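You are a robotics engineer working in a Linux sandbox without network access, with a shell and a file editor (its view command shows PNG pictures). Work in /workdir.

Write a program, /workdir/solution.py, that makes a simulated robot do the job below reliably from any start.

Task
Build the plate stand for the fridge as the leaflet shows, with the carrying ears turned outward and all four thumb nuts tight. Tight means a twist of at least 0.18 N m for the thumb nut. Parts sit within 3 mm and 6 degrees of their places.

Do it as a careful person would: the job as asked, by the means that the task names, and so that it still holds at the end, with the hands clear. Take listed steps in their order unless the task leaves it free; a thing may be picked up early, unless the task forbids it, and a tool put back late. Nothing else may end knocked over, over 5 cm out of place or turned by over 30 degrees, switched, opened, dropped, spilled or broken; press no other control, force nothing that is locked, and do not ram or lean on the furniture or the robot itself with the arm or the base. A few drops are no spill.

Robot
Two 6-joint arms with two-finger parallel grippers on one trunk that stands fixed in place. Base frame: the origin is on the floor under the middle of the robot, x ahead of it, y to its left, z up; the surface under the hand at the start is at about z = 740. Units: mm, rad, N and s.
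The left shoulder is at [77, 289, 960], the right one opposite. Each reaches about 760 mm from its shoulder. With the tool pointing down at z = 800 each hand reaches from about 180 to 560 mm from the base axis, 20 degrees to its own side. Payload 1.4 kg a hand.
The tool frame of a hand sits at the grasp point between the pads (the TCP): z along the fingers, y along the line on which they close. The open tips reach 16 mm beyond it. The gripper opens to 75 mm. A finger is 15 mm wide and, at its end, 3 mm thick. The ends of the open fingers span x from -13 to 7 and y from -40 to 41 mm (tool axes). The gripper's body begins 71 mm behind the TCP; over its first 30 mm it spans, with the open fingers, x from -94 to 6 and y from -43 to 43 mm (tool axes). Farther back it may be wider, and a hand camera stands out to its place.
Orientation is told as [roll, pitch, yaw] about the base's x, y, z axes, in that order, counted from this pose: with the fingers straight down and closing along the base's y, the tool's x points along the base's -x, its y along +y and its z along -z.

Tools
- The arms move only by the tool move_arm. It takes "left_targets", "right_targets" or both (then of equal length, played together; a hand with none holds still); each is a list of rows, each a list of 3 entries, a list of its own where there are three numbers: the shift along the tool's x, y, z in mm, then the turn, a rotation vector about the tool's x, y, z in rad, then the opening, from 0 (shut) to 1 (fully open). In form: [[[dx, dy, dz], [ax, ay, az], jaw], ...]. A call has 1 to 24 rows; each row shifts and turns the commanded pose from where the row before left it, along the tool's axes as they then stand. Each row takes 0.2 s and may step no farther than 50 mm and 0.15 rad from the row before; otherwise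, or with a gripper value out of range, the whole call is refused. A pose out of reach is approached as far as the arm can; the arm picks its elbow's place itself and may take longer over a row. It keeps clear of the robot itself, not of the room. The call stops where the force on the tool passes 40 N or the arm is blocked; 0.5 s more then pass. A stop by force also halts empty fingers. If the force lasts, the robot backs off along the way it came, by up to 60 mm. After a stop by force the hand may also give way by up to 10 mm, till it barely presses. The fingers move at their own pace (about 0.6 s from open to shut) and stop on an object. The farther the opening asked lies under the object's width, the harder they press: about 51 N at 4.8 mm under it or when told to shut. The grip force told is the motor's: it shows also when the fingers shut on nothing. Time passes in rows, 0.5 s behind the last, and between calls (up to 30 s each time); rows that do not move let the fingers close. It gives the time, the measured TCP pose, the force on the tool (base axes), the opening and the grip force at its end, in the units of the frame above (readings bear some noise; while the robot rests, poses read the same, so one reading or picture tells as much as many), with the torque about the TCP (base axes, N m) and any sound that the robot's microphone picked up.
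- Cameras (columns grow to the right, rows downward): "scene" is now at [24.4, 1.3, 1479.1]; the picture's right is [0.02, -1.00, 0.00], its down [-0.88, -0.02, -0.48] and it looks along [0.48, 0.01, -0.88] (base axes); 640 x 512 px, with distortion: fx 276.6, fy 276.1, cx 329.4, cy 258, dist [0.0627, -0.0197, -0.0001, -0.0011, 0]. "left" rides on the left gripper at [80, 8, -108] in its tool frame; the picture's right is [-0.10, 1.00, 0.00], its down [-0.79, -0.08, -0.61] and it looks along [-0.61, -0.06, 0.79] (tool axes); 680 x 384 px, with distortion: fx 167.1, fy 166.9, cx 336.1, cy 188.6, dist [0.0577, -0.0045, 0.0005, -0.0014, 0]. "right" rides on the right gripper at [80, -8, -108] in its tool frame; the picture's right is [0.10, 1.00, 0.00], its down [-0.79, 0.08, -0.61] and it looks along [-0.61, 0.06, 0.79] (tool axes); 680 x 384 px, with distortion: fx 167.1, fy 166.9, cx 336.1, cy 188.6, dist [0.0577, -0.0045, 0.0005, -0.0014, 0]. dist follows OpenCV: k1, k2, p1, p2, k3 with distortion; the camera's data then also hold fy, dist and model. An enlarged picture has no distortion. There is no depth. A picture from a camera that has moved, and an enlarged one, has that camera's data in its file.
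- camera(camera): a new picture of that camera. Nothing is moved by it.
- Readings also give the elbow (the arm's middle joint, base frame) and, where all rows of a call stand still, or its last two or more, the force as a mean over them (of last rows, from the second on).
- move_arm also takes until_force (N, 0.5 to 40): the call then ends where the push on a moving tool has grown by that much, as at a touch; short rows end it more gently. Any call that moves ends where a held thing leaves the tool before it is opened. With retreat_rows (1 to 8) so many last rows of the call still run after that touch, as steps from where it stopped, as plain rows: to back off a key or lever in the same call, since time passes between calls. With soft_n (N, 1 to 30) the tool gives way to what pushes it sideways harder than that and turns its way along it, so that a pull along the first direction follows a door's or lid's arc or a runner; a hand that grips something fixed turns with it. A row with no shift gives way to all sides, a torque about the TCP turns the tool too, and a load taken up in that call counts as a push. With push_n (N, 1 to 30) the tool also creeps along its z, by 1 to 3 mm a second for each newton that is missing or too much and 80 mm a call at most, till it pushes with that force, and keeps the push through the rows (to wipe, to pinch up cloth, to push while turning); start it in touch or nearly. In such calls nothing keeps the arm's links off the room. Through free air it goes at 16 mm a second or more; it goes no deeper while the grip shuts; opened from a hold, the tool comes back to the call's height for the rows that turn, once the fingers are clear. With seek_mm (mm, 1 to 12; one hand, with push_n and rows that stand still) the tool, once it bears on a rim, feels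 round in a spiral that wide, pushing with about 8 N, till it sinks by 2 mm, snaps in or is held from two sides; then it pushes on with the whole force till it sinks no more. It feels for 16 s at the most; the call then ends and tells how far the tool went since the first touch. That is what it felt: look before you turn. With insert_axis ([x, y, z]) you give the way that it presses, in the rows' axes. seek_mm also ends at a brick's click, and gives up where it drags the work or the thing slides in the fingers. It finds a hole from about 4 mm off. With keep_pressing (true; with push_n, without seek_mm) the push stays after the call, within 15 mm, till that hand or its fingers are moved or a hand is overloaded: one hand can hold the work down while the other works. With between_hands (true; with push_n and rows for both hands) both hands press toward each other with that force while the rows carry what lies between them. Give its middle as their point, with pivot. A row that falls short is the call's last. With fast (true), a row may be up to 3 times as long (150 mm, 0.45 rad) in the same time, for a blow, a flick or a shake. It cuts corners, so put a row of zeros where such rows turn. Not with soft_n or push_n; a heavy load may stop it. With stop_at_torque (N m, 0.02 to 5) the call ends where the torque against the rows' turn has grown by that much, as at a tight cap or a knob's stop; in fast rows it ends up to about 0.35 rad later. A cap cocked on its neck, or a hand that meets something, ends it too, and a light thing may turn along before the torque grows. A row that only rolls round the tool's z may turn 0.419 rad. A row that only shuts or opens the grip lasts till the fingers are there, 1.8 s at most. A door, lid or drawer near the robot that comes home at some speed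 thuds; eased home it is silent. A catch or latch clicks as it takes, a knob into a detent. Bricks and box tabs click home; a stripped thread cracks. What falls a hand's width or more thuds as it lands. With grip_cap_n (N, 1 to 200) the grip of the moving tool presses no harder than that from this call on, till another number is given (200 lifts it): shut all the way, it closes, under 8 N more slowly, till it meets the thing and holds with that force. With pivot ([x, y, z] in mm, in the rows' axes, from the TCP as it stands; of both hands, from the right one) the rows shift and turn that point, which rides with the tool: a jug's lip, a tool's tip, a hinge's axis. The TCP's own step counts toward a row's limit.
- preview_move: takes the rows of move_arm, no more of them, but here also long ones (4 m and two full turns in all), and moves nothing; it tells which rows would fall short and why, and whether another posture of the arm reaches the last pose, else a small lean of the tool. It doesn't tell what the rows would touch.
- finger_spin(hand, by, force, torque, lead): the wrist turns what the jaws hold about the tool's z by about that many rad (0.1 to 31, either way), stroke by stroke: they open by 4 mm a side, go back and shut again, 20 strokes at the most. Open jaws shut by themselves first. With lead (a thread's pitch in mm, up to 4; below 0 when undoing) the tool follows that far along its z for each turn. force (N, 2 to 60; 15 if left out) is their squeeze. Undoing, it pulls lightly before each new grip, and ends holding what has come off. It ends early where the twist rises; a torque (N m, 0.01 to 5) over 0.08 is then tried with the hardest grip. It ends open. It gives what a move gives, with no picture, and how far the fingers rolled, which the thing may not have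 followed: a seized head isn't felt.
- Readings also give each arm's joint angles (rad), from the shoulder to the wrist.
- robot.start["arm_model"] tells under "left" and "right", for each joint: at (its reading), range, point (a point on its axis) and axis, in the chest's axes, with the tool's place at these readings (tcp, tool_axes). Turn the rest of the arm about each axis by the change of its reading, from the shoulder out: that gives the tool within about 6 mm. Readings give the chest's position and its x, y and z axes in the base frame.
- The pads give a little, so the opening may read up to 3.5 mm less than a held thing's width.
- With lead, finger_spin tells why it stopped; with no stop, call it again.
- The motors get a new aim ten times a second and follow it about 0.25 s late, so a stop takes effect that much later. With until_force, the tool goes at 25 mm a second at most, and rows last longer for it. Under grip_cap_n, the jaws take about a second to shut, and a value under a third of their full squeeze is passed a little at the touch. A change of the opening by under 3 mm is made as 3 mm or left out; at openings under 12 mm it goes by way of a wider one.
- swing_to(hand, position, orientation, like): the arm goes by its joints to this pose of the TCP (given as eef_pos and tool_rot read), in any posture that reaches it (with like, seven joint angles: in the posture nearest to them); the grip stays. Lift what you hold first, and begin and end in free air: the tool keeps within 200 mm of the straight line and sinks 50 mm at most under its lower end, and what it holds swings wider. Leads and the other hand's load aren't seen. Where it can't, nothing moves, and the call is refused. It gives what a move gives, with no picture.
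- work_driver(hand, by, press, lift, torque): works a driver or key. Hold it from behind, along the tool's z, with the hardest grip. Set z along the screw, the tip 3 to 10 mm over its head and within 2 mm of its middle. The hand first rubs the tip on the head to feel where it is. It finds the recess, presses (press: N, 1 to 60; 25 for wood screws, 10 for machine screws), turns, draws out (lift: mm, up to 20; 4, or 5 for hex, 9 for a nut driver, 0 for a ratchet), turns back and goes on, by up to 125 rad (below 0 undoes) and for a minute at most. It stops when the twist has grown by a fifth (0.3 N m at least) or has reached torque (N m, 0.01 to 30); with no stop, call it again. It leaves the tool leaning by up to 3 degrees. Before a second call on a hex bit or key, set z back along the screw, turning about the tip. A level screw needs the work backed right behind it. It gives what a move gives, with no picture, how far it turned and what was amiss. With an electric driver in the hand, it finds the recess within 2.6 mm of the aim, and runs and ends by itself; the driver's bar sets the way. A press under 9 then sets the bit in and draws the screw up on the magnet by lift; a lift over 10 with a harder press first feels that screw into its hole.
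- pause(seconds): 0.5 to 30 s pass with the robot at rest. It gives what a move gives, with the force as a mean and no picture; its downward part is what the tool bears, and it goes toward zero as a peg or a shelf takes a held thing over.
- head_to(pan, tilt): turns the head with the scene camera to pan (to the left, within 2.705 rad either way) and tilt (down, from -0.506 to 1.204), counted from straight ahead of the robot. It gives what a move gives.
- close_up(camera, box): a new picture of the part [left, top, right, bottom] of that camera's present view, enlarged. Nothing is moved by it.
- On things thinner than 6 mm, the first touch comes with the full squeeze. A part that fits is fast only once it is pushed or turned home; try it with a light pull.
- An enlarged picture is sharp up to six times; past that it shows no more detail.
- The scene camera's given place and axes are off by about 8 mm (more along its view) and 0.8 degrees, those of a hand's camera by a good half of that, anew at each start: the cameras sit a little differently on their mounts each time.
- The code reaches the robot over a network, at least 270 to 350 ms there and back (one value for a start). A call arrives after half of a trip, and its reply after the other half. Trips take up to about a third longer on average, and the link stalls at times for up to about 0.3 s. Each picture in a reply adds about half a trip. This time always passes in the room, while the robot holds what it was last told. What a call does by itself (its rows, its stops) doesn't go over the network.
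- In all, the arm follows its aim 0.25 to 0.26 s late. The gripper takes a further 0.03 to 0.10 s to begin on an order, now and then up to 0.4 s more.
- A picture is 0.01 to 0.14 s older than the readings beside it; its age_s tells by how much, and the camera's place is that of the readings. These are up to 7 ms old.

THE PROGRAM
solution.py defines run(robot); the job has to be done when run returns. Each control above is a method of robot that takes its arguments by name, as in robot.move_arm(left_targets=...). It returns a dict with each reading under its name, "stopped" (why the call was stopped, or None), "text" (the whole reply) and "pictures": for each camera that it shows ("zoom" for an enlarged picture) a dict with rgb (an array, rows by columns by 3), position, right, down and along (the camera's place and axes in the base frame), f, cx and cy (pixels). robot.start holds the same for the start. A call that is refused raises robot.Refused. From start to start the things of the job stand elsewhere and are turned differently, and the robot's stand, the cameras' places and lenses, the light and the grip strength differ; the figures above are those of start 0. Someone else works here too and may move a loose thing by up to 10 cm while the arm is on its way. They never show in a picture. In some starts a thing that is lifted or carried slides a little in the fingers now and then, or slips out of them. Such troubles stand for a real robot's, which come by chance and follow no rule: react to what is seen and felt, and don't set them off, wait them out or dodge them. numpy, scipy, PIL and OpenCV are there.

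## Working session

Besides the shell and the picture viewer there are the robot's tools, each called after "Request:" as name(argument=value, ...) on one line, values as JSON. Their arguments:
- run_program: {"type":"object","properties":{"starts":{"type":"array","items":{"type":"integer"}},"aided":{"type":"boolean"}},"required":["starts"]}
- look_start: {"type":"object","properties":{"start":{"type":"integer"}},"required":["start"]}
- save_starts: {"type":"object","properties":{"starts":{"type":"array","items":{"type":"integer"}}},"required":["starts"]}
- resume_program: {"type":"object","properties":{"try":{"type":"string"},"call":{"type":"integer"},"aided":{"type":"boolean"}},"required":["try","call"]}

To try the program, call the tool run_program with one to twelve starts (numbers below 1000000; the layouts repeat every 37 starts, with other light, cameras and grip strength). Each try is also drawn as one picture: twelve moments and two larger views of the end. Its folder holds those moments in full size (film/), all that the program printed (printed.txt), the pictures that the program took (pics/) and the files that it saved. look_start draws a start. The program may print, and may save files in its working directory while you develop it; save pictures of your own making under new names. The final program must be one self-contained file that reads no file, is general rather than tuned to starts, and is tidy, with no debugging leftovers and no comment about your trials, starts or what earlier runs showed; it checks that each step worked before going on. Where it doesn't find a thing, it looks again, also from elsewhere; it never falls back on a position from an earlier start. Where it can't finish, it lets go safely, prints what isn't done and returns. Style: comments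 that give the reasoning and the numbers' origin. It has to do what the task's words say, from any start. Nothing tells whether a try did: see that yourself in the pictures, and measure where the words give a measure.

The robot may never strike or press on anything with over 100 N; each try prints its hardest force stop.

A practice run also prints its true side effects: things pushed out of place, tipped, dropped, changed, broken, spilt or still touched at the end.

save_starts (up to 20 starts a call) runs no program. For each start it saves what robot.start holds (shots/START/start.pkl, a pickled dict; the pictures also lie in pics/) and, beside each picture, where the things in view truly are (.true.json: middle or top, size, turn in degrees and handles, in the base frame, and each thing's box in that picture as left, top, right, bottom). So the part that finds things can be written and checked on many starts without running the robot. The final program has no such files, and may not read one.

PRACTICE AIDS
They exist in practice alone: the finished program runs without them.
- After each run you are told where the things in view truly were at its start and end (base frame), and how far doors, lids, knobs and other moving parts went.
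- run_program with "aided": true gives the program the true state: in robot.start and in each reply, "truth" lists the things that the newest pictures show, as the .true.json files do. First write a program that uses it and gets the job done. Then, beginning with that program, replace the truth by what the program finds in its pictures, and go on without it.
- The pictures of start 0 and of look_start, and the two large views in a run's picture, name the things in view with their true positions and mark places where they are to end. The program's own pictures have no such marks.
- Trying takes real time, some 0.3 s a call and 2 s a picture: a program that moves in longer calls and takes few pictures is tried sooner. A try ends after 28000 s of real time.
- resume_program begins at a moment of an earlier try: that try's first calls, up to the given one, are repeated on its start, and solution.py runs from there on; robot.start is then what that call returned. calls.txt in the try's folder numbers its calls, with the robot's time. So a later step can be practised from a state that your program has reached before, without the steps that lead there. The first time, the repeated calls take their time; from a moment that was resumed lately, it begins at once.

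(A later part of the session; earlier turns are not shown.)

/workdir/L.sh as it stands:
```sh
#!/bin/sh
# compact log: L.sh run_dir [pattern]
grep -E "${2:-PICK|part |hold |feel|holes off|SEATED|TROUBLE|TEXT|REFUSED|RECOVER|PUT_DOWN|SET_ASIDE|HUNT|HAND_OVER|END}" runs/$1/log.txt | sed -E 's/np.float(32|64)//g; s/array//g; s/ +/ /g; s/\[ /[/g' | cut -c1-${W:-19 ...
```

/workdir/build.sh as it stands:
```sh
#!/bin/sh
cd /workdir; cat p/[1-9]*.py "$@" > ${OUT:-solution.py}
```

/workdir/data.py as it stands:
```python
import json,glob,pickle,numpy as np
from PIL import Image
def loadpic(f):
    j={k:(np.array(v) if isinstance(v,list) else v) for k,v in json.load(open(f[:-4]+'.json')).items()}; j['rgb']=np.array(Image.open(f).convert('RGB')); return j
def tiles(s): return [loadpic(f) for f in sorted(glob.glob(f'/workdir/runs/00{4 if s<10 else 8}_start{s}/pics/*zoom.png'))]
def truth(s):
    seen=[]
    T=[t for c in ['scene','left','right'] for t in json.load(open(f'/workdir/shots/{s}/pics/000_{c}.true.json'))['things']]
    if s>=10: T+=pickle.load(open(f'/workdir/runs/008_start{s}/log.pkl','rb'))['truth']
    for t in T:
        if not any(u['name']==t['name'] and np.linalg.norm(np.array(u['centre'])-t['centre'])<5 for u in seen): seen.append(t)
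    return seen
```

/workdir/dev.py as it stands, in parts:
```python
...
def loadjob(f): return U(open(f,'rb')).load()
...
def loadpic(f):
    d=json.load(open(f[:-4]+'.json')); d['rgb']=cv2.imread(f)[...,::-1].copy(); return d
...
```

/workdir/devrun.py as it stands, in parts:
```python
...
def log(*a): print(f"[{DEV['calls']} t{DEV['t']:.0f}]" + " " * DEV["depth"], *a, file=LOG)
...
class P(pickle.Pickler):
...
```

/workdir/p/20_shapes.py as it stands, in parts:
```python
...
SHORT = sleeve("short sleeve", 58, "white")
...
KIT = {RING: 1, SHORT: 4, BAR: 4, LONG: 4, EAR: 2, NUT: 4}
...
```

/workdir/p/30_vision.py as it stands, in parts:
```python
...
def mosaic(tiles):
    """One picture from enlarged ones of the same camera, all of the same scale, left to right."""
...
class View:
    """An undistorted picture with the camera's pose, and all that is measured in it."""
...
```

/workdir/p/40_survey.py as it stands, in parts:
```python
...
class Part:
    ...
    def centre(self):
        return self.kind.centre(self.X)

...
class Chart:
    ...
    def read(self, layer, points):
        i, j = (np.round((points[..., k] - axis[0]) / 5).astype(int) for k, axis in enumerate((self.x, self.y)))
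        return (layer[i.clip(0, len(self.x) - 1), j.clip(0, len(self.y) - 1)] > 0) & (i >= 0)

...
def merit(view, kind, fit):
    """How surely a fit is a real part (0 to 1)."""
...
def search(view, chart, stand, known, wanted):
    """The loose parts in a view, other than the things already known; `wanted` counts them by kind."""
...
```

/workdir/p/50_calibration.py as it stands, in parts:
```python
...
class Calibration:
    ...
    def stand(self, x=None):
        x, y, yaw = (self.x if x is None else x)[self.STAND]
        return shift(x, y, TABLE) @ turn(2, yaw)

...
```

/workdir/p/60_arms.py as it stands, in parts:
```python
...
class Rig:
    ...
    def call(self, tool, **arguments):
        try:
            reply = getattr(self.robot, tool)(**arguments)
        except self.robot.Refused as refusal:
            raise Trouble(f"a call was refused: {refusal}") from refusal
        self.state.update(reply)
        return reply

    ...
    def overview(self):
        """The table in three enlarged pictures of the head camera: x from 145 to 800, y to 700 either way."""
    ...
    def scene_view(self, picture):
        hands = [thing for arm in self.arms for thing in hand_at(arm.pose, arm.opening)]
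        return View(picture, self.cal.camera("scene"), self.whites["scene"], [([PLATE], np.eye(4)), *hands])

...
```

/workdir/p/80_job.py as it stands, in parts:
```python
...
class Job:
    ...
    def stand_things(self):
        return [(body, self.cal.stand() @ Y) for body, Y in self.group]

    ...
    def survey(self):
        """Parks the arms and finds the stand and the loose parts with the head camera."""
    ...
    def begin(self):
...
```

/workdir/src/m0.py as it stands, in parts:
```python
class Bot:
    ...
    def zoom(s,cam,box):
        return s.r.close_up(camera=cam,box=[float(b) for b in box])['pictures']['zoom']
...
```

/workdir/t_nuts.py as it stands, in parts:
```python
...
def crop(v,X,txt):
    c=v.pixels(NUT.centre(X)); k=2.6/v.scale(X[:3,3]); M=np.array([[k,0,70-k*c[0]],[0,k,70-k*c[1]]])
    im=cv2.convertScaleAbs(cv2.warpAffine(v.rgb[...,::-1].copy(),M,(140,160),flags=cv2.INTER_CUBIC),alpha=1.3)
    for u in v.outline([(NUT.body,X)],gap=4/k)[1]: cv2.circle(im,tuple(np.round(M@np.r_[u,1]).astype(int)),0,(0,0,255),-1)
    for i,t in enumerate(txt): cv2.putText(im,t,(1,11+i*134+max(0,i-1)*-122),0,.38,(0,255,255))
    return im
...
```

```bash
cd /workdir; W=170 ./L.sh 017_start7 "SEATED|TROUBLE" | head -50; ls runs/017_start7/ov | grep -E "seated" | tail -8; cat mont.py
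```

```text
[74 t240] SEATED ring good 0.73 n 433 [0.18 1.08 -0.88 0.14 -0.03 0.06] err [-5.87 1.33 0. ] tilt 0 dyaw 32.0
[97 t307] SEATED NOT short sleeve good 1.00 n 20 [0.09 0.18 -0.39 -0.07 0.05 0.04] err [-5.57 1.37 0. ] tilt 0 dyaw -27.0
[101 t322] SEATED short sleeve good 0.92 n 178 [-0.12 -0.31 -0.47 0.43 0.06 0.11] err [-5.14 2.73 0. ] tilt 0 dyaw -27.0
[124 t380] SEATED NOT short sleeve good 1.00 n 33 [0.23 0.78 -0.62 -0.07 -0.12 0.05] err [-5.76 2.81 0. ] tilt 0 dyaw -18.0
[128 t391] SEATED short sleeve good 0.93 n 177 [0.51 -0.19 -0.02 -0.14 -0.08 0.01] err [-6.16 2.11 0. ] tilt 0 dyaw -18.0
[150 t440] SEATED short sleeve good 0.95 n 177 [1.05 -0.05 1.05 0.08 -0.44 -0.08] err [-4.92 -0.73 0. ] tilt 0 dyaw 33.0
[175 t495] SEATED short sleeve good 0.73 n 193 [0.21 -0.87 -0.09 -0.09 -0.14 -0.05] err [-5.76 -1.24 0. ] tilt 0 dyaw 13.7
[201 t571] SEATED bar good 0.95 n 302 [-0.62 0.56 1.34 0.08 -0.35 -0.32] err [-5.39 -1.5 -0.5 ] tilt 0 dyaw 0.8
[240 t675] SEATED bar good 0.97 n 232 [0.49 -0.52 -0.5 -0.08 -0.2 -0.25] err [-5.3 -0.76 -0.5 ] tilt 0 dyaw -0.3
[261 t722] SEATED long sleeve good 0.95 n 175 [1.09 -0.19 -2.25 0.03 0.07 -0.07] err [-6.06 -0.13 0. ] tilt 0 dyaw 0.7
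[284 t770] SEATED long sleeve good 0.92 n 180 [1.08 0.05 -1.06 -0.04 -0.24 -0.03] err [-4.79 1.34 0. ] tilt 0 dyaw -0.1
[315 t840] SEATED long sleeve good 0.97 n 66 [0.65 0.41 -0.4 -0.02 0.2 -0.02] err [-5.66 -0.27 0. ] tilt 0 dyaw -32.4
[341 t894] SEATED long sleeve good 0.73 n 185 [0.77 -0.43 -0.52 -0.04 -0.01 0.1 ] err [-5.01 1.14 0. ] tilt 0 dyaw 0.2
[366 t984] SEATED bar good 0.98 n 318 [-1.81 -0.01 1.19 -0.01 -0. -0.03] err [-4.69 -0.98 -0.5 ] tilt 0 dyaw -0.0
[387 t1026] SEATED NOT bar good 0.96 n 272 [-0.54 0.66 14.25 0.01 -0.04 0.5 ] err [-5.79 -0.05 -13.5 ] tilt 0 dyaw -0.5
[390 t1030] SEATED NOT bar good 0.21 n 619 [-1.09 2.26 2.58 -1.59 -0.13 0.7 ] err [-5.75 0.74 -13.5 ] tilt 0 dyaw -0.5
[393 t1036] SEATED NOT bar good 0.38 n 533 [0.73 0.52 -0.43 -0.94 -0.01 0.4 ] err [-5.68 0.44 -13.5 ] tilt 0 dyaw -0.4
[393 t1036] TROUBLE in seat the bar isn't in its place [0.38]
[400 t1088] SEATED NOT bar good 0.22 n 617 [-0.59 1.19 1.01 -0.64 -0.31 -0.02] err [-6.1 -0.22 -13.5 ] tilt 0 dyaw -0.5
[403 t1094] SEATED NOT bar good 0.38 n 534 [0.69 1. 0.41 -0.13 0.02 0.44] err [-5.84 -0.18 -13.5 ] tilt 0 dyaw -0.4
[406 t1125] TROUBLE in see_part the bar isn't where it was [0.05 0.07 0.13 0.11 0.07]
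[469 t1458] TROUBLE in make_available no bar can be found and taken []
[509 t1653] TROUBLE GIVE UP the bar gets no nearer to its place
0315_seated.jpg
0341_seated.jpg
0366_seated.jpg
0387_seated.jpg
0390_seated.jpg
0393_seated.jpg
0400_seated.jpg
0403_seated.jpg
import sys
from PIL import Image
def mont(files,out,cols=2,scale=1.0):
    ims=[Image.open(f).convert('RGB') for f in files]
    ims=[i.resize((int(i.width*scale),int(i.height*scale)),Image.LANCZOS) for i in ims]
    w=max(i.width for i in ims);h=max(i.height for i in ims)
    rows=(len(ims)+cols-1)//cols
    M=Image.new('RGB',(w*cols,h*rows))
    for k,i in enumerate(ims): M.paste(i,((k%cols)*w,(k//cols)*h))
    M.save(out)
if __name__=='__main__':
    mont(sys.argv[4:],sys.argv[1],int(sys.argv[2]),float(sys.argv[3]))
```

```bash
cd /workdir; for s in 12 18 19; do echo == $s; W=150 ./L.sh 017_start$s "SEATED" ; done
```

```text
== 12
[90 t260] SEATED ring good 0.68 n 497 [-1.17 -0.1 0.05 0.01 -0.1 0.02] err [-8.07 0.25 0. ] tilt 0 dyaw 15.5
[113 t315] SEATED short sleeve good 0.99 n 177 [0.19 -1.72 -0.21 -0.17 -0.05 -0.05] err [-7.08 -1.54 0. ] tilt 0 dyaw 18.8
[136 t373] SEATED short sleeve good 0.97 n 172 [0.93 -0.05 -0.22 0.01 -0.08 -0.09] err [-8.6 -1.49 0. ] tilt 0 dyaw 20.8
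[158 t430] SEATED short sleeve good 0.85 n 199 [-0.38 -0.01 -0.04 0.07 0.17 0.06] err [-6.34 1.45 0. ] tilt 0 dyaw 27.4
[185 t485] SEATED short sleeve good 0.92 n 193 [1.82 0.45 1.47 0.17 -0.84 -0.02] err [-6.62 -0.62 0. ] tilt 0 dyaw 18.5
[212 t556] SEATED bar good 0.87 n 271 [-0.28 0.01 0.82 0.02 -0.08 -0.35] err [-9.38 -0.81 -0.5 ] tilt 0 dyaw 0.8
[235 t609] SEATED bar good 0.97 n 270 [-0.57 0.03 -0.65 -0.01 0.03 0.24] err [-9.66 0.32 -0.5 ] tilt 0 dyaw -0.4
[257 t658] SEATED long sleeve good 0.92 n 197 [0.93 0.29 -1.36 0.12 -0.06 -0.04] err [-7.35 -1.54 0. ] tilt 0 dyaw -0.3
[278 t702] SEATED long sleeve good 0.92 n 196 [0.88 0.44 -1.75 -0.16 -0.12 0.08] err [-7.63 -0.44 0. ] tilt 0 dyaw -0.2
[299 t744] SEATED long sleeve good 0.98 n 172 [1.75 0.92 0.41 -0.01 -0.2 0.05] err [-6.69 -0.97 0. ] tilt 0 dyaw 6.3
[320 t788] SEATED long sleeve good 0.95 n 166 [3.47 0.21 -0.49 0.08 -0.41 0.02] err [-8.16 -2.65 0. ] tilt 0 dyaw 4.4
[348 t872] SEATED bar good 0.97 n 290 [-1.34 -0.26 -0.32 -0. -0.11 -0.05] err [-7.34 -1.78 -0.5 ] tilt 0 dyaw 0.7
[389 t966] SEATED bar good 0.87 n 368 [0.53 -0.82 -1.02 -0.17 0.05 -0.08] err [-7.78 -1.79 -0.5 ] tilt 0 dyaw -0.4
[412 t1049] SEATED ear good 0.79 n 437 [-0.53 -0.42 -0.51 0.42 0.28 -0.04] err [-6.57 -1.26 -0.25] tilt 0 dyaw -0.1
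[433 t1105] SEATED ear good 0.63 n 424 [-1.03 0.78 -1. 0.12 0.16 0.01] err [-5.89 -0.85 -0.25] tilt 0 dyaw -0.5
== 18
[73 t238] SEATED ring good 0.68 n 508 [-0.3 0.6 -0.54 0.06 0.04 -0.02] err [4.71 1.72 0. ] tilt 0 dyaw -44.6
[95 t295] SEATED short sleeve good 0.98 n 163 [0.47 -0.62 -0.5 -0.03 0.15 -0.06] err [5.45 1.09 0. ] tilt 0 dyaw -27.5
[117 t347] SEATED short sleeve good 0.81 n 152 [1.01 -0.08 0.97 -0.09 -0.53 -0.03] err [4.44 0.7 0. ] tilt 0 dyaw 33.9
[216 t775] SEATED short sleeve good 0.93 n 55 [-0.43 -0.82 -0.17 0.14 0.31 -0.05] err [6.24 0.03 0. ] tilt 0 dyaw -13.6
== 19
[90 t277] SEATED ring good 0.64 n 489 [0.21 1.22 -1. -0.08 -0.18 0.01] err [10.95 -0.18 0. ] tilt 0 dyaw 44.9
[127 t380] SEATED short sleeve good 0.99 n 152 [0.09 0.22 -0.27 0.12 0.29 -0.06] err [9.98 -0.5 0. ] tilt 0 dyaw -42.4
[154 t446] SEATED short sleeve good 0.94 n 47 [0.15 0.04 -0.11 0.05 0.34 -0.07] err [11.05 -0.66 0. ] tilt 0 dyaw 25.7
[177 t496] SEATED NOT short sleeve good 1.00 n 33 [1.07 -0.15 0.6 0.09 -0.07 -0.02] err [10.22 -0.66 0. ] tilt 0 dyaw -0.3
[181 t505] SEATED short sleeve good 0.82 n 179 [-0.92 -0.74 0.21 0.38 0.26 0.06] err [10.92 -0.11 0. ] tilt 0 dyaw -0.1
[211 t568] SEATED short sleeve good 0.82 n 191 [-1.3 -0.77 0.67 -0.31 0.07 0.01] err [9.71 1.13 0. ] tilt 180 dyaw 23.5
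[237 t637] SEATED bar good 0.89 n 261 [0.98 0.02 -0.48 0.01 -0.47 0.08] err [9.97 1.68 -0.5 ] tilt 0 dyaw -0.3
[259 t685] SEATED bar good 0.87 n 263 [0.1 0.05 -0.9 0.13 -0.28 0.11] err [8.93 2.34 -0.5 ] tilt 0 dyaw -0.3
[281 t735] SEATED long sleeve good 0.94 n 180 [1.41 -0.04 -1.97 -0.26 0.15 -0.03] err [10.78 0.81 0. ] tilt 0 dyaw -0.3
[302 t778] SEATED long sleeve good 0.97 n 176 [2.08 0.02 -2.97 -0.1 -0.14 -0.04] err [10.08 0.79 0. ] tilt 0 dyaw -0.3
[325 t828] SEATED long sleeve good 0.92 n 160 [2.45 -0.05 -1.57 0.17 -0.09 -0.01] err [9.8 1.88 0. ] tilt 0 dyaw 18.9
[347 t879] SEATED long sleeve good 0.91 n 158 [3.24 1.18 0.14 -0.03 -0.41 0.01] err [8.54 1.29 0. ] tilt 0 dyaw -0.2
[374 t963] SEATED bar good 1.00 n 279 [-0.01 -0. -0.37 -0.05 -0.24 -0.47] err [9.67 1.48 -0.5 ] tilt 0 dyaw 1.0
[396 t1016] SEATED bar good 0.96 n 219 [-0.23 -0.14 -0.27 0.05 0. -0.22] err [9.16 3.01 -0.5 ] tilt 0 dyaw -0.0
[417 t1059] SEATED ear good 0.64 n 425 [-1.57 -0.8 -0.38 0.56 -0.06 0.04] err [9.97 1.75 -0.25] tilt 0 dyaw -0.3
```

```bash
cd /workdir; grep -nE "^\[(37[0-9]|38[0-9]) " runs/017_start7/log.txt | sed -E 's/np.float(32|64)//g; s/array//g; s/ +/ /g' | cut -c1-200; python mont.py tmp/m.png 2 0.8 runs/017_start7/ov/0387_seated.jpg runs/017_start7/ov/0390_seated.jpg runs/017_start7/ov/0393_seated.jpg runs/017_start7/ov/0400_seated.jpg; tail -30 runs/017_start7/printed.txt
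```

```text
409:[370 t996] straight [594.26 221.89 775.68] off [1.9 1.01 1.31] 0.4 deg F [1. 0.2 0.9]
410:[372 t1000] straight [594.26 221.89 800.68] off [-2.09 -0.24 -8.2 ] 0.8 deg F [-0.2 0.6 -2.6]
411:[373 t1000] hold left 22.9 good 0.90 n 291 vs grip [ 3.58 -0.27 -3.89 -0.77 0.19 -0.24] err [-5.29 -3.96 3.27] tilt 2 dyaw 0.0
412:[373 t1000] picked pitch 25
413:[373 t1000] SEAT
414:[374 t1006] travel left [378.18 -56.92 972.67] off [-0.11 -0.03 -1.85]
415:[375 t1006] hold left 22.9 good 0.95 n 292 vs grip [ 3.87 -0.37 -4.37 -1.42 0.29 0.09] err [-7.27 -1.7 1.33] tilt 3 dyaw -0.1
416:[376 t1006] stand left [0.75 0.62 0.69] local [-0.29 1.47 0.01 -0.05 0. -0.04] err [-6.52 -2.43 0.01] tilt 0 dyaw -0.1
417:[376 t1006] holes off [-0.21 -2.45 -0.21 -2.09] z [211.51 211.72] tilt 0.9 BIAS [0.81 0.27 1.16] truetilt 3
418:[377 t1010] straight [375.81 -57.46 956.03] off [ 0.58 -0.09 -3.57] 0.6 deg F [ 3. -2.6 0.9]
419:[378 t1010] stand left [0.76 0.96 0.9 ] local [-0.28 0.7 0.08 -0.02 -0. -0.02] err [-5.89 -2.55 0.08] tilt 0 dyaw -0.2
420:[378 t1010] holes off [ 0.2 -0.24 0.2 0.37] z [192.57 193.99] tilt 0.5 BIAS [1.59 0.39 1.79] truetilt 2
421:[379 t1016] feel 1.2 off [ 0.11 0.75 -1.39 -0.23 0.65 0.51] F [ 1.6 -1.2 0. ]
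422:[380 t1018] straight [376.52 -57.58 939.07] off [-0.38 -0.69 -0.5 ] 0.4 deg F [ 2.2 -0.8 -0.1]
423:[381 t1018] hold left 22.9 good 0.89 n 292 vs grip [ 3.93 -0.44 -4.25 -1.7 0.34 0.25] err [-6.09 -2.02 1.22] tilt 2 dyaw -0.3
424:[382 t1018] stand left [0.73 0.74 0.68] local [-0.42 0.43 0.58 0. -0. 0. ] err [-5.93 -3.09 0.58] tilt 0 dyaw -0.1
425:[382 t1018] holes off [-0.07 0.9 -0.07 0.01] z [179.07 178.89] tilt 0.6 BIAS [ 1.1 -0.24 0.48] truetilt 2
426:[383 t1022] straight [376.43 -58.1 922.43] off [-0.25 -0.03 14.66] 0.9 deg F [ 1.4 -0.6 7.1]
427:[383 t1022] LET_GO
428:[385 t1026] straight [368.08 -32.12 982.43] off [ 0.66 -0.11 -2.8 ] 0.3 deg F [ 0. 0.1 -1.7]
429:[386 t1026] stand left [0.68 0.6 0.59] local [ 0.97 -1.11 1.3 -0.02 -0.07 -0.02] err [-4.34 0.02 1.3 ] tilt 0 dyaw -0.5
430:[387 t1026] SEATED NOT bar good 0.96 n 272 [-0.54 0.66 14.25 0.01 -0.04 0.5 ] err [ -5.79 -0.05 -13.5 ] tilt 0 dyaw -0.5
431:[388 t1030] travel left [383.63 5.82 984.29] off [ 1.42 -0.62 -1.33]
432:[389 t1030] stand left [0.62 0.49 0.49] local [ 0.73 0.24 0.49 0.04 -0.05 0.05] err [-5.45 0.26 0.49] tilt 0 dyaw -0.4
Not finished, as the bar gets no nearer to its place. Still to fit: 1 x bar, 2 x ear, 4 x thumb nut. 
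```

View /workdir/tmp/m.png

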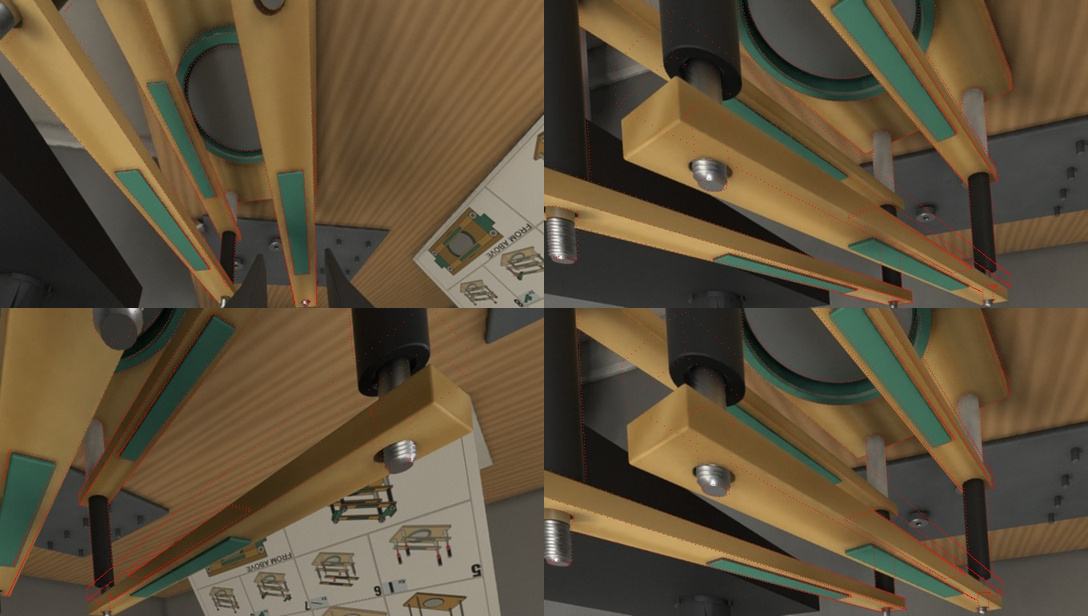

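```bash
cd /workdir; python - <<'E'
import glob,re
for f in sorted(glob.glob('runs/01[4-7]_start*/log.txt')):
    L=open(f).read().split('\n'); out=[]
    for i,l in enumerate(L):
        if 'LET_GO' in l and 'straight' in L[i-1] and 'holes off' in L[i-2]:
            m=re.search(r'off \[(.*?)\].*F \[(.*?)\]',L[i-1]); k=next((re.search(r'SEATED (NOT )?(\w+)',x)[2] for x in L[i:i+8] if 'SEATED' in x),'?')
            out.append('%s %.1f/%.0f'%(k[:2],float(m[1].split()[2]),float(m[2].split()[2])))
    print(f[5:-8],' '.join(out))
E
python - <<'E'
from PIL import Image
import glob
calls=[l.split() for l in open('/workdir/runs/017_start7/calls.txt')]; shots=[int(c[0]) for c in calls if c[-1]=='close_up']
files=dict(zip(shots,sorted(glob.glob('/workdir/runs/017_start7/pics/*zoom.png'))))
a=Image.open(files[390]).crop((0,40,300,360)).resize((600,640),Image.LANCZOS); b=Image.open(files[393]).crop((380,0,680,320)).resize((600,640),Image.LANCZOS)
M=Image.new('RGB',(1200,640)); M.paste(a,(0,0)); M.paste(b,(600,0)); M.save('/workdir/tmp/m.png')
E
```

```text
014_start11 
014_start14 
014_start17 
014_start7 
015_start11 
015_start17 
015_start3 
015_start7 
016_start11 
016_start17 
016_start3 
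016_start7 
017_start12 ri 0.4/3 sh 0.5/-0 sh -0.2/2 sh 1.0/2 sh -0.3/1 ba 2.4/2 ba 0.5/0 lo 0.1/3 lo 0.3/1 lo 2.2/3 lo 9.8/1 ba -0.4/4 ba 1.7/4 ea 1.1/3 ea 3.2/5
017_start18 ri 0.5/4 sh 1.7/1 sh 6.7/2 sh -1.6/2
017_start19 ri 0.6/-2 sh -1.5/2 sh -1.4/1 sh -0.6/1 sh 1.3/1 ba 0.8/2 ba 0.0/4 lo 0.1/3 lo -1.2/1 lo 0.3/1 lo 4.4/0 ba 1.2/2 ba 1.6/3 ea 4.0/5
017_start7 ri 0.6/3 sh -1.0/1 sh -0.9/1 sh -1.3/2 sh 1.1/1 ba 2.3/3 ba 2.1/2 lo -0.5/1 lo 0.8/1 lo 2.3/4 lo 2.4/2 ba 14.9/11 ba 14.7/7
```

View /workdir/tmp/m.png

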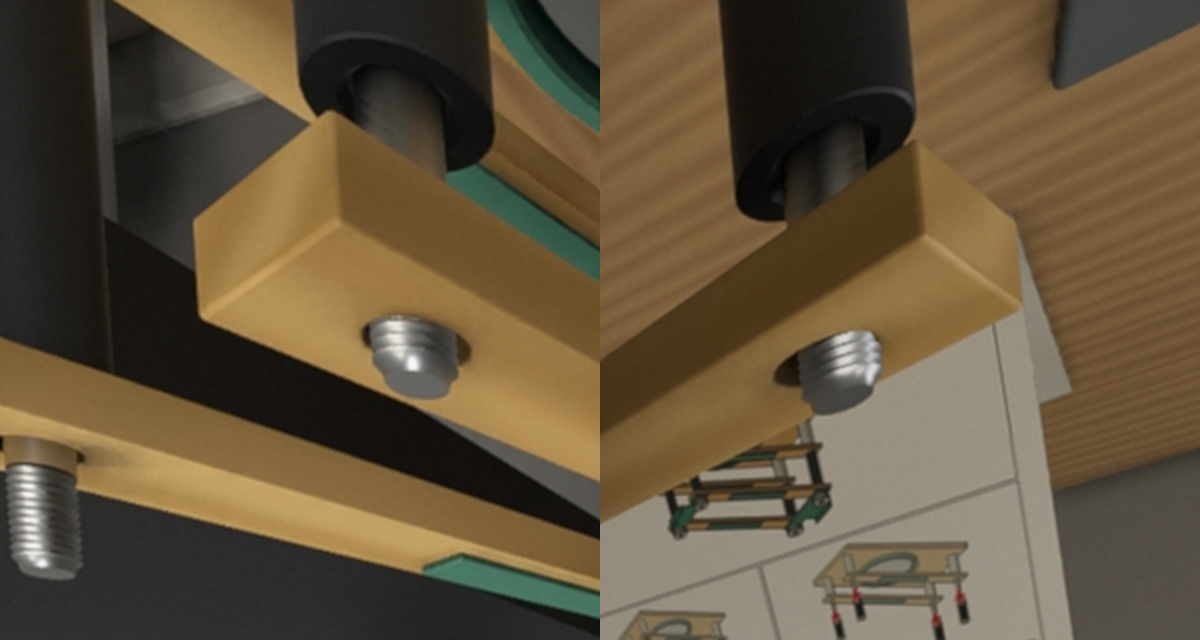

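```bash
cd /workdir; ls runs/017_start18/ov | grep -E "survey|closer" | tr '\n' ' '; echo; ls runs/017_start19/ov | grep -E "survey|closer" | tr '\n' ' '; python - <<'E'
import cv2,glob
a=cv2.imread(sorted(glob.glob('/workdir/runs/017_start18/ov/*survey.jpg'))[2]); b=cv2.imread(sorted(glob.glob('/workdir/runs/017_start19/ov/*survey.jpg'))[-2]); print(a.shape,b.shape)
import numpy as np
w=min(a.shape[1],b.shape[1]); cv2.imwrite('/workdir/tmp/m.png',np.vstack([a[:,:w],b[:,:w]]))
E
```

```text
0010_survey.jpg 0031_survey.jpg 0051_survey.jpg 0126_survey.jpg 0130_closer.jpg 0134_closer.jpg 0137_closer.jpg 0141_closer.jpg 0143_closer.jpg 0145_closer.jpg 0148_closer.jpg 0150_closer.jpg 0152_closer.jpg 0154_closer.jpg 0158_closer.jpg 0161_closer.jpg 0163_closer.jpg 0166_closer.jpg 0171_closer.jpg 0173_closer.jpg 0177_closer.jpg 0180_closer.jpg 0183_closer.jpg 0186_closer.jpg 0189_closer.jpg 0193_survey.jpg 0225_survey.jpg 0227_closer.jpg 0229_closer.jpg 0232_closer.jpg 0236_closer.jpg 0238_closer.jpg 0242_closer.jpg 0245_closer.jpg 0247_closer.jpg 0249_closer.jpg 0251_closer.jpg 0256_closer.jpg 0259_closer.jpg 0261_closer.jpg 0263_closer.jpg 0266_closer.jpg 0269_closer.jpg 0271_closer.jpg 0274_closer.jpg 0277_closer.jpg 0280_closer.jpg 0282_closer.jpg 0286_survey.jpg 0296_survey.jpg 0298_closer.jpg 0300_closer.jpg 0302_closer.jpg 0306_closer.jpg 0309_closer.jpg 0311_closer.jpg 0313_closer.jpg 0317_survey.jpg 
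0008_survey.jpg 0029_survey.jpg 0051_survey.jpg 0068_survey.jpg 0105_survey.jpg 0215_survey.jpg 0352_survey.jpg 0421_survey.jpg 0423_closer.jpg 0426_closer.jpg 0428_closer.jpg 0431_closer.jpg 0434_closer.jpg 0437_closer.jpg 0439_closer.jpg 0442_closer.jpg 0444_closer.jpg 0447_closer.jpg 0450_closer.jpg 0453_closer.jpg 0456_closer.jpg 0458_closer.jpg 0463_closer.jpg 0466_closer.jpg 0471_closer.jpg 0474_closer.jpg 0476_closer.jpg 0479_closer.jpg 0482_closer.jpg 0487_closer.jpg 0491_survey.jpg 0493_closer.jpg 0495_closer.jpg 0498_closer.jpg 0501_closer.jpg 0504_closer.jpg 0506_closer.jpg 0508_closer.jpg 0512_closer.jpg 0515_closer.jpg 0518_closer.jpg 0521_closer.jpg 0524_closer.jpg 0528_survey.jpg (512, 1469, 3) (512, 1469, 3)
```

View /workdir/tmp/m.png

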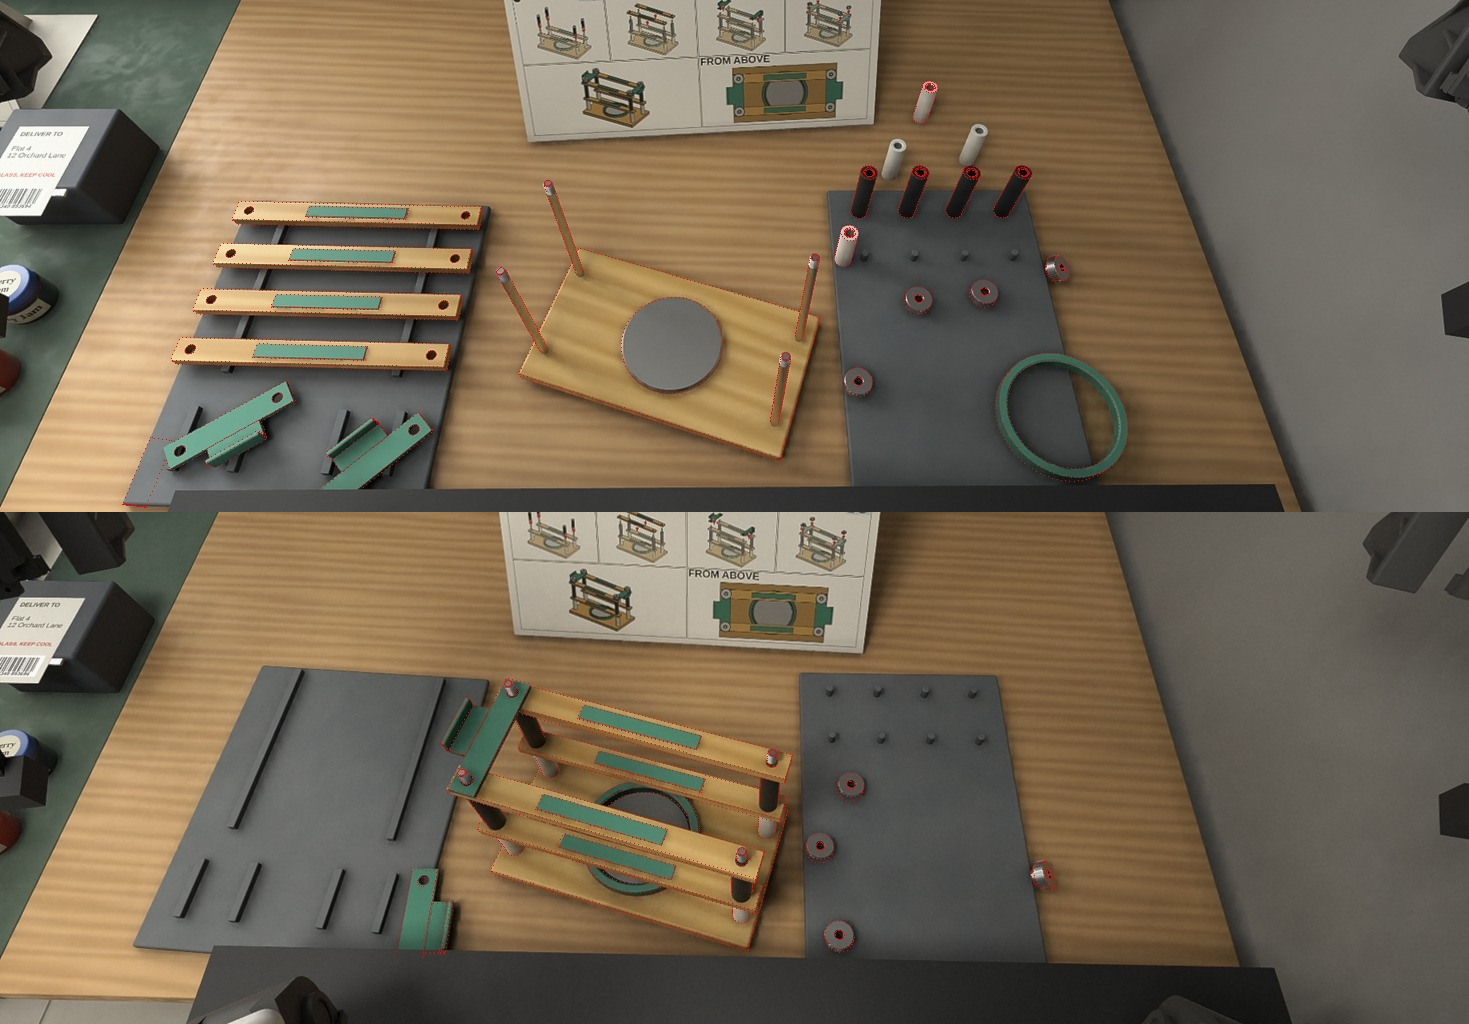

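```bash
cd /workdir; cat sv.sh; cat t_survey.py | head -60; ls runs/017_start18/st | sort -n | head -8 | tr '\n' ' '; python - <<'E'
exec(open('dev.py').read())
j=loadjob(sorted(glob.glob('runs/017_start18/st/*.pkl'),key=lambda f:int(f.split('/')[-1][:-4]))[1]); c=j.chart
print(c.leaflet,c.sides)
im=np.dstack([c.table*100,c.mats*150,c.clutter*200])[::-1,::-1].astype(np.uint8)
cv2.imwrite('tmp/m.png',cv2.resize(im,None,fx=3,fy=3,interpolation=cv2.INTER_NEAREST))
E
```

```text
export OMP_NUM_THREADS=1; (python3 t_survey.py $(seq 0 9) > tmp/a.txt 2>&1 & python3 t_survey.py $(seq 10 19) > tmp/b.txt 2>&1; wait); cat tmp/a.txt tmp/b.txt | sed 's/np.float64//g'
exec(open('/workdir/dev.py').read())
NAMES={'plate ring':RING,'plate bar':BAR,'carrying ear':EAR,'short sleeve':SHORT,'long sleeve':LONG,'thumb nut':NUT}
out={}
for s in map(int,sys.argv[1:]):
    t0=time.time(); P=mosaic(tiles(s)); white=table_colour(P['rgb']); tr=truth(s)
    v=View(P,frame_of(P),white); f=find_stand(v,[])
    t=[t for t in tr if t['name']=='plate stand base'][0]; B=shift(*t['centre'][:2],TABLE)@turn(2,np.radians(t['yaw']))
    if angle_between(B,f.X)>1.5: B=B@turn(2,np.pi)
    C=B@inv(f.X); v=View(P,C@frame_of(P),white,[([PLATE],np.eye(4))]); t1=time.time()
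    chart=Chart(v,[(STAND.body,B)]); parts=search(v,chart,B,[(STAND.body,B)],KIT)
    chart=Chart(v,[(STAND.body,B)]+[p.thing for p in parts]); cv2.imwrite(f'tmp/ch{s}.png',np.uint8(np.dstack([chart.table*90,chart.mats*120,chart.clutter*255]))[::-1,::-1])
    print(s,'stand %.2f'%f.good,'t %.1f %.1f'%(t1-t0,time.time()-t1),chart.sides,None if chart.leaflet is None else chart.leaflet.round().ravel())
    for n,k in NAMES.items():
        mine=[p for p in parts if p.kind is k]; T=[t for t in tr if t['name']==n]; txt=''; bad=len(mine)!=KIT[k]
        for p in mine:
            d=[p.centre-t['centre'] for t in T]; d=min(d,key=norm) if d else np.ones(3)*99
            txt+=' | %.2f T%d '%(p.good,np.degrees(tilt_of(p.X)))+('%.0f,%.0f,%.0f'%tuple(d) if norm(d)<25 else '@%.0f,%.0f'%tuple(p.centre[:2]))
            bad|=p.good<SURE or 6<norm(d)<25
        if bad: print('  ','!!' if len(mine)!=KIT[k] else '  ',k.name[:5],txt)
    cv2.imwrite(f'tmp/sv{s}.png',draw(v,[(STAND.body,B)]+[p.thing for p in parts],col=(0,0,255)))
    pickle.dump((B,[(p.kind.name,p.X,p.good) for p in parts],chart.__dict__),open(f'tmp/sv{s}.pkl','wb'))
31.pkl 73.pkl 95.pkl 117.pkl 126.pkl 130.pkl 134.pkl 137.pkl [[ 629.01 -180.  ]
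 [ 599.73  260.  ]] [-530.  670.]
```

View /workdir/tmp/m.png

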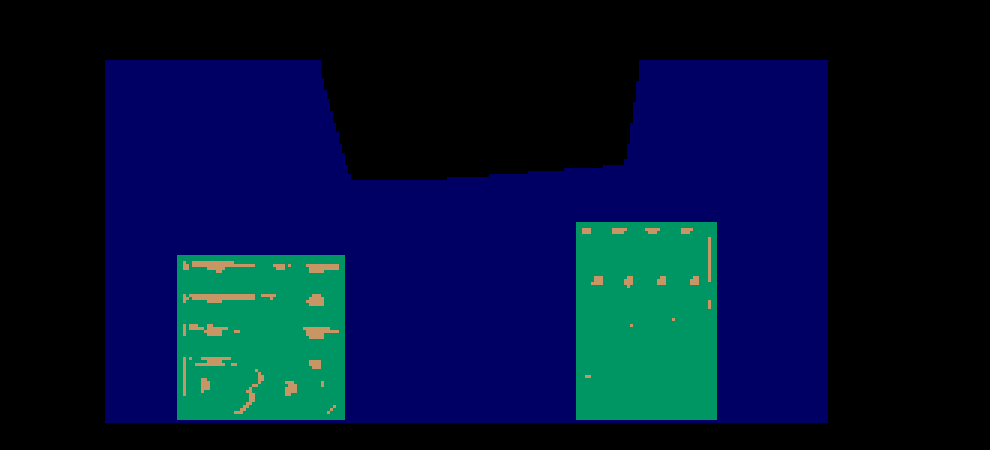

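```bash
cd /workdir; cat data.py | head -40; cat > t_s18.py <<'E'
exec(open('dev.py').read())
def scene(run,call):
    calls=[l.split() for l in open(f'runs/{run}/calls.txt')]; shots=[int(c[0]) for c in calls if c[-1]=='close_up']
    files=dict(zip(shots,sorted(glob.glob(f'runs/{run}/pics/*zoom.png'))))
    return mosaic([loadpic(files[c]) for c in (call-2,call-1,call)])
if __name__=='__main__':
    j=loadjob('runs/017_start18/st/31.pkl'); P=scene('017_start18',31); v=j.rig.scene_view(P)
    _m=View.match
    def m(s,kind,g,*a,**k):
        f=_m(s,kind,g,*a,**k)
        if kind is SHORT: print(k['seed'],len(g),'%.2f col %.2f merit %.2f'%(f.good,f.colour,merit(s,kind,f)),kind.centre(f.X))
        return f
    View.match=m
    search(v,j.chart,j.cal.stand(),j.stand_things(),KIT)
    cv2.imwrite('tmp/m.png',np.vstack([np.uint8(255*v.colours['white']),np.uint8(255*v.colours['grey'])]))
E
python t_s18.py
```

```text
import json,glob,pickle,numpy as np
from PIL import Image
def loadpic(f):
    j={k:(np.array(v) if isinstance(v,list) else v) for k,v in json.load(open(f[:-4]+'.json')).items()}; j['rgb']=np.array(Image.open(f).convert('RGB')); return j
def tiles(s): return [loadpic(f) for f in sorted(glob.glob(f'/workdir/runs/00{4 if s<10 else 8}_start{s}/pics/*zoom.png'))]
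def truth(s):
    seen=[]
    T=[t for c in ['scene','left','right'] for t in json.load(open(f'/workdir/shots/{s}/pics/000_{c}.true.json'))['things']]
    if s>=10: T+=pickle.load(open(f'/workdir/runs/008_start{s}/log.pkl','rb'))['truth']
    for t in T:
        if not any(u['name']==t['name'] and np.linalg.norm(np.array(u['centre'])-t['centre'])<5 for u in seen): seen.append(t)
    return seen
(168, 420) 1 0.16 col 0.77 merit 0.14 [246.45 512.41 774.99]
(168, 420) 12 0.20 col 0.93 merit 0.17 [254.25 526.13 754.9 ]
(176, 397) 1 0.24 col 0.77 merit 0.22 [255.25 513.69 774.99]
(176, 397) 12 0.23 col 0.91 merit 0.20 [252.4  521.45 754.96]
(150, 455) 1 0.13 col 0.69 merit 0.10 [199.09 513.8  775.01]
(150, 455) 12 0.73 col 0.96 merit 0.73 [200.78 534.2  755.09]
(844, 244) 1 0.76 col 0.73 merit 0.63 [ 431.48 -125.32  775.01]
(844, 244) 12 0.43 col 0.61 merit 0.23 [ 448.61 -130.34  754.99]
(972, 140) 1 0.69 col 0.66 merit 0.44 [ 566.19 -282.6   774.8 ]
(972, 140) 12 0.44 col 0.59 merit 0.21 [ 580.04 -289.99  754.92]
(924, 98) 1 0.72 col 0.70 merit 0.55 [ 629.27 -235.33  774.83]
(924, 98) 12 0.67 col 0.23 merit 0.00 [ 650.05 -222.52  754.99]
(892, 154) 1 0.73 col 0.57 merit 0.31 [ 544.56 -188.24  774.82]
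(892, 154) 12 0.51 col 0.53 merit 0.07 [ 560.75 -183.26  754.99]
(188, 413) 1 0.23 col 0.77 merit 0.21 [255.36 513.75 774.98]
(188, 413) 12 0.20 col 0.92 merit 0.17 [258.18 522.88 754.94]
(201, 396) 1 0.18 col 0.75 merit 0.16 [272.08 511.74 774.99]
(201, 396) 12 0.24 col 0.90 merit 0.15 [256.06 521.33 755.  ]
(211, 161) 1 0.24 col 0.49 merit 0.05 [567.18 607.94 775.04]
(211, 161) 12 0.32 col 0.58 merit 0.15 [562.63 608.58 755.13]
(179, 378) 1 0.18 col 0.75 merit 0.16 [272.08 511.74 774.99]
(179, 378) 12 0.22 col 0.93 merit 0.15 [256.85 524.5  755.01]
(223, 401) 1 0.12 col 0.71 merit 0.09 [270.55 502.79 775.02]
(223, 401) 12 0.12 col 0.77 merit 0.11 [269.27 507.86 755.05]
(201, 327) 1 0.21 col 0.14 merit 0.00 [318.35 500.35 774.98]
(201, 327) 12 0.24 col 0.50 merit 0.03 [331.17 529.8  755.01]
(219, 278) 1 0.16 col 0.29 merit 0.00 [372.91 500.57 775.01]
(219, 278) 12 0.36 col 0.49 merit 0.03 [387.37 527.88 755.  ]
(166, 479) 1 0.19 col 0.79 merit 0.18 [190.53 513.78 775.  ]
(166, 479) 12 0.30 col 0.38 merit 0.00 [185.15 535.83 755.02]
(238, 234) 1 0.32 col 0.31 merit 0.00 [439.68 508.08 774.97]
(238, 234) 12 0.48 col 0.48 merit 0.03 [442.78 526.97 754.93]
```

View /workdir/tmp/m.png

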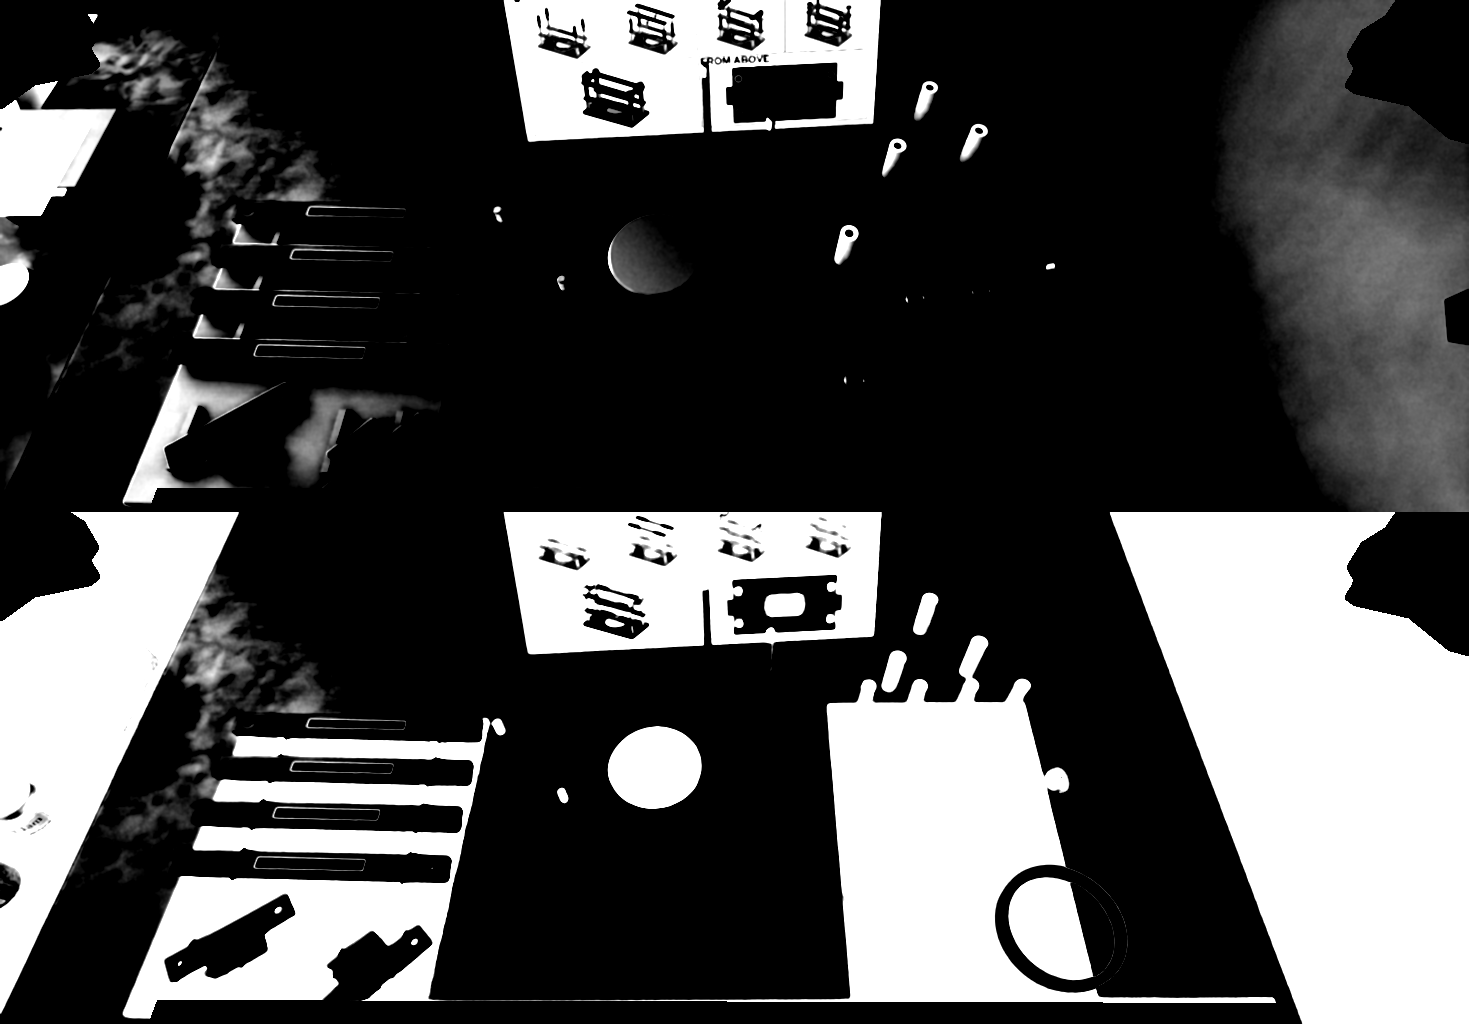

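```bash
cd /workdir; cat > exp3.py <<'E'


def experiment(start):
    def build(job):
        job.begin(); job.rig.overview()
        for pan in (0.5, -0.5):
            r = job.rig.call("head_to", pan=pan, tilt=1.03)
        P(open("job.pkl", "wb")).dump(job)
    def build(job):
        job.begin(); job.rig.overview(); P(open("job.pkl", "wb")).dump(job)
    Job.build = build
E
./build.sh devrun.py exp3.py
```

```text
(no output)
```

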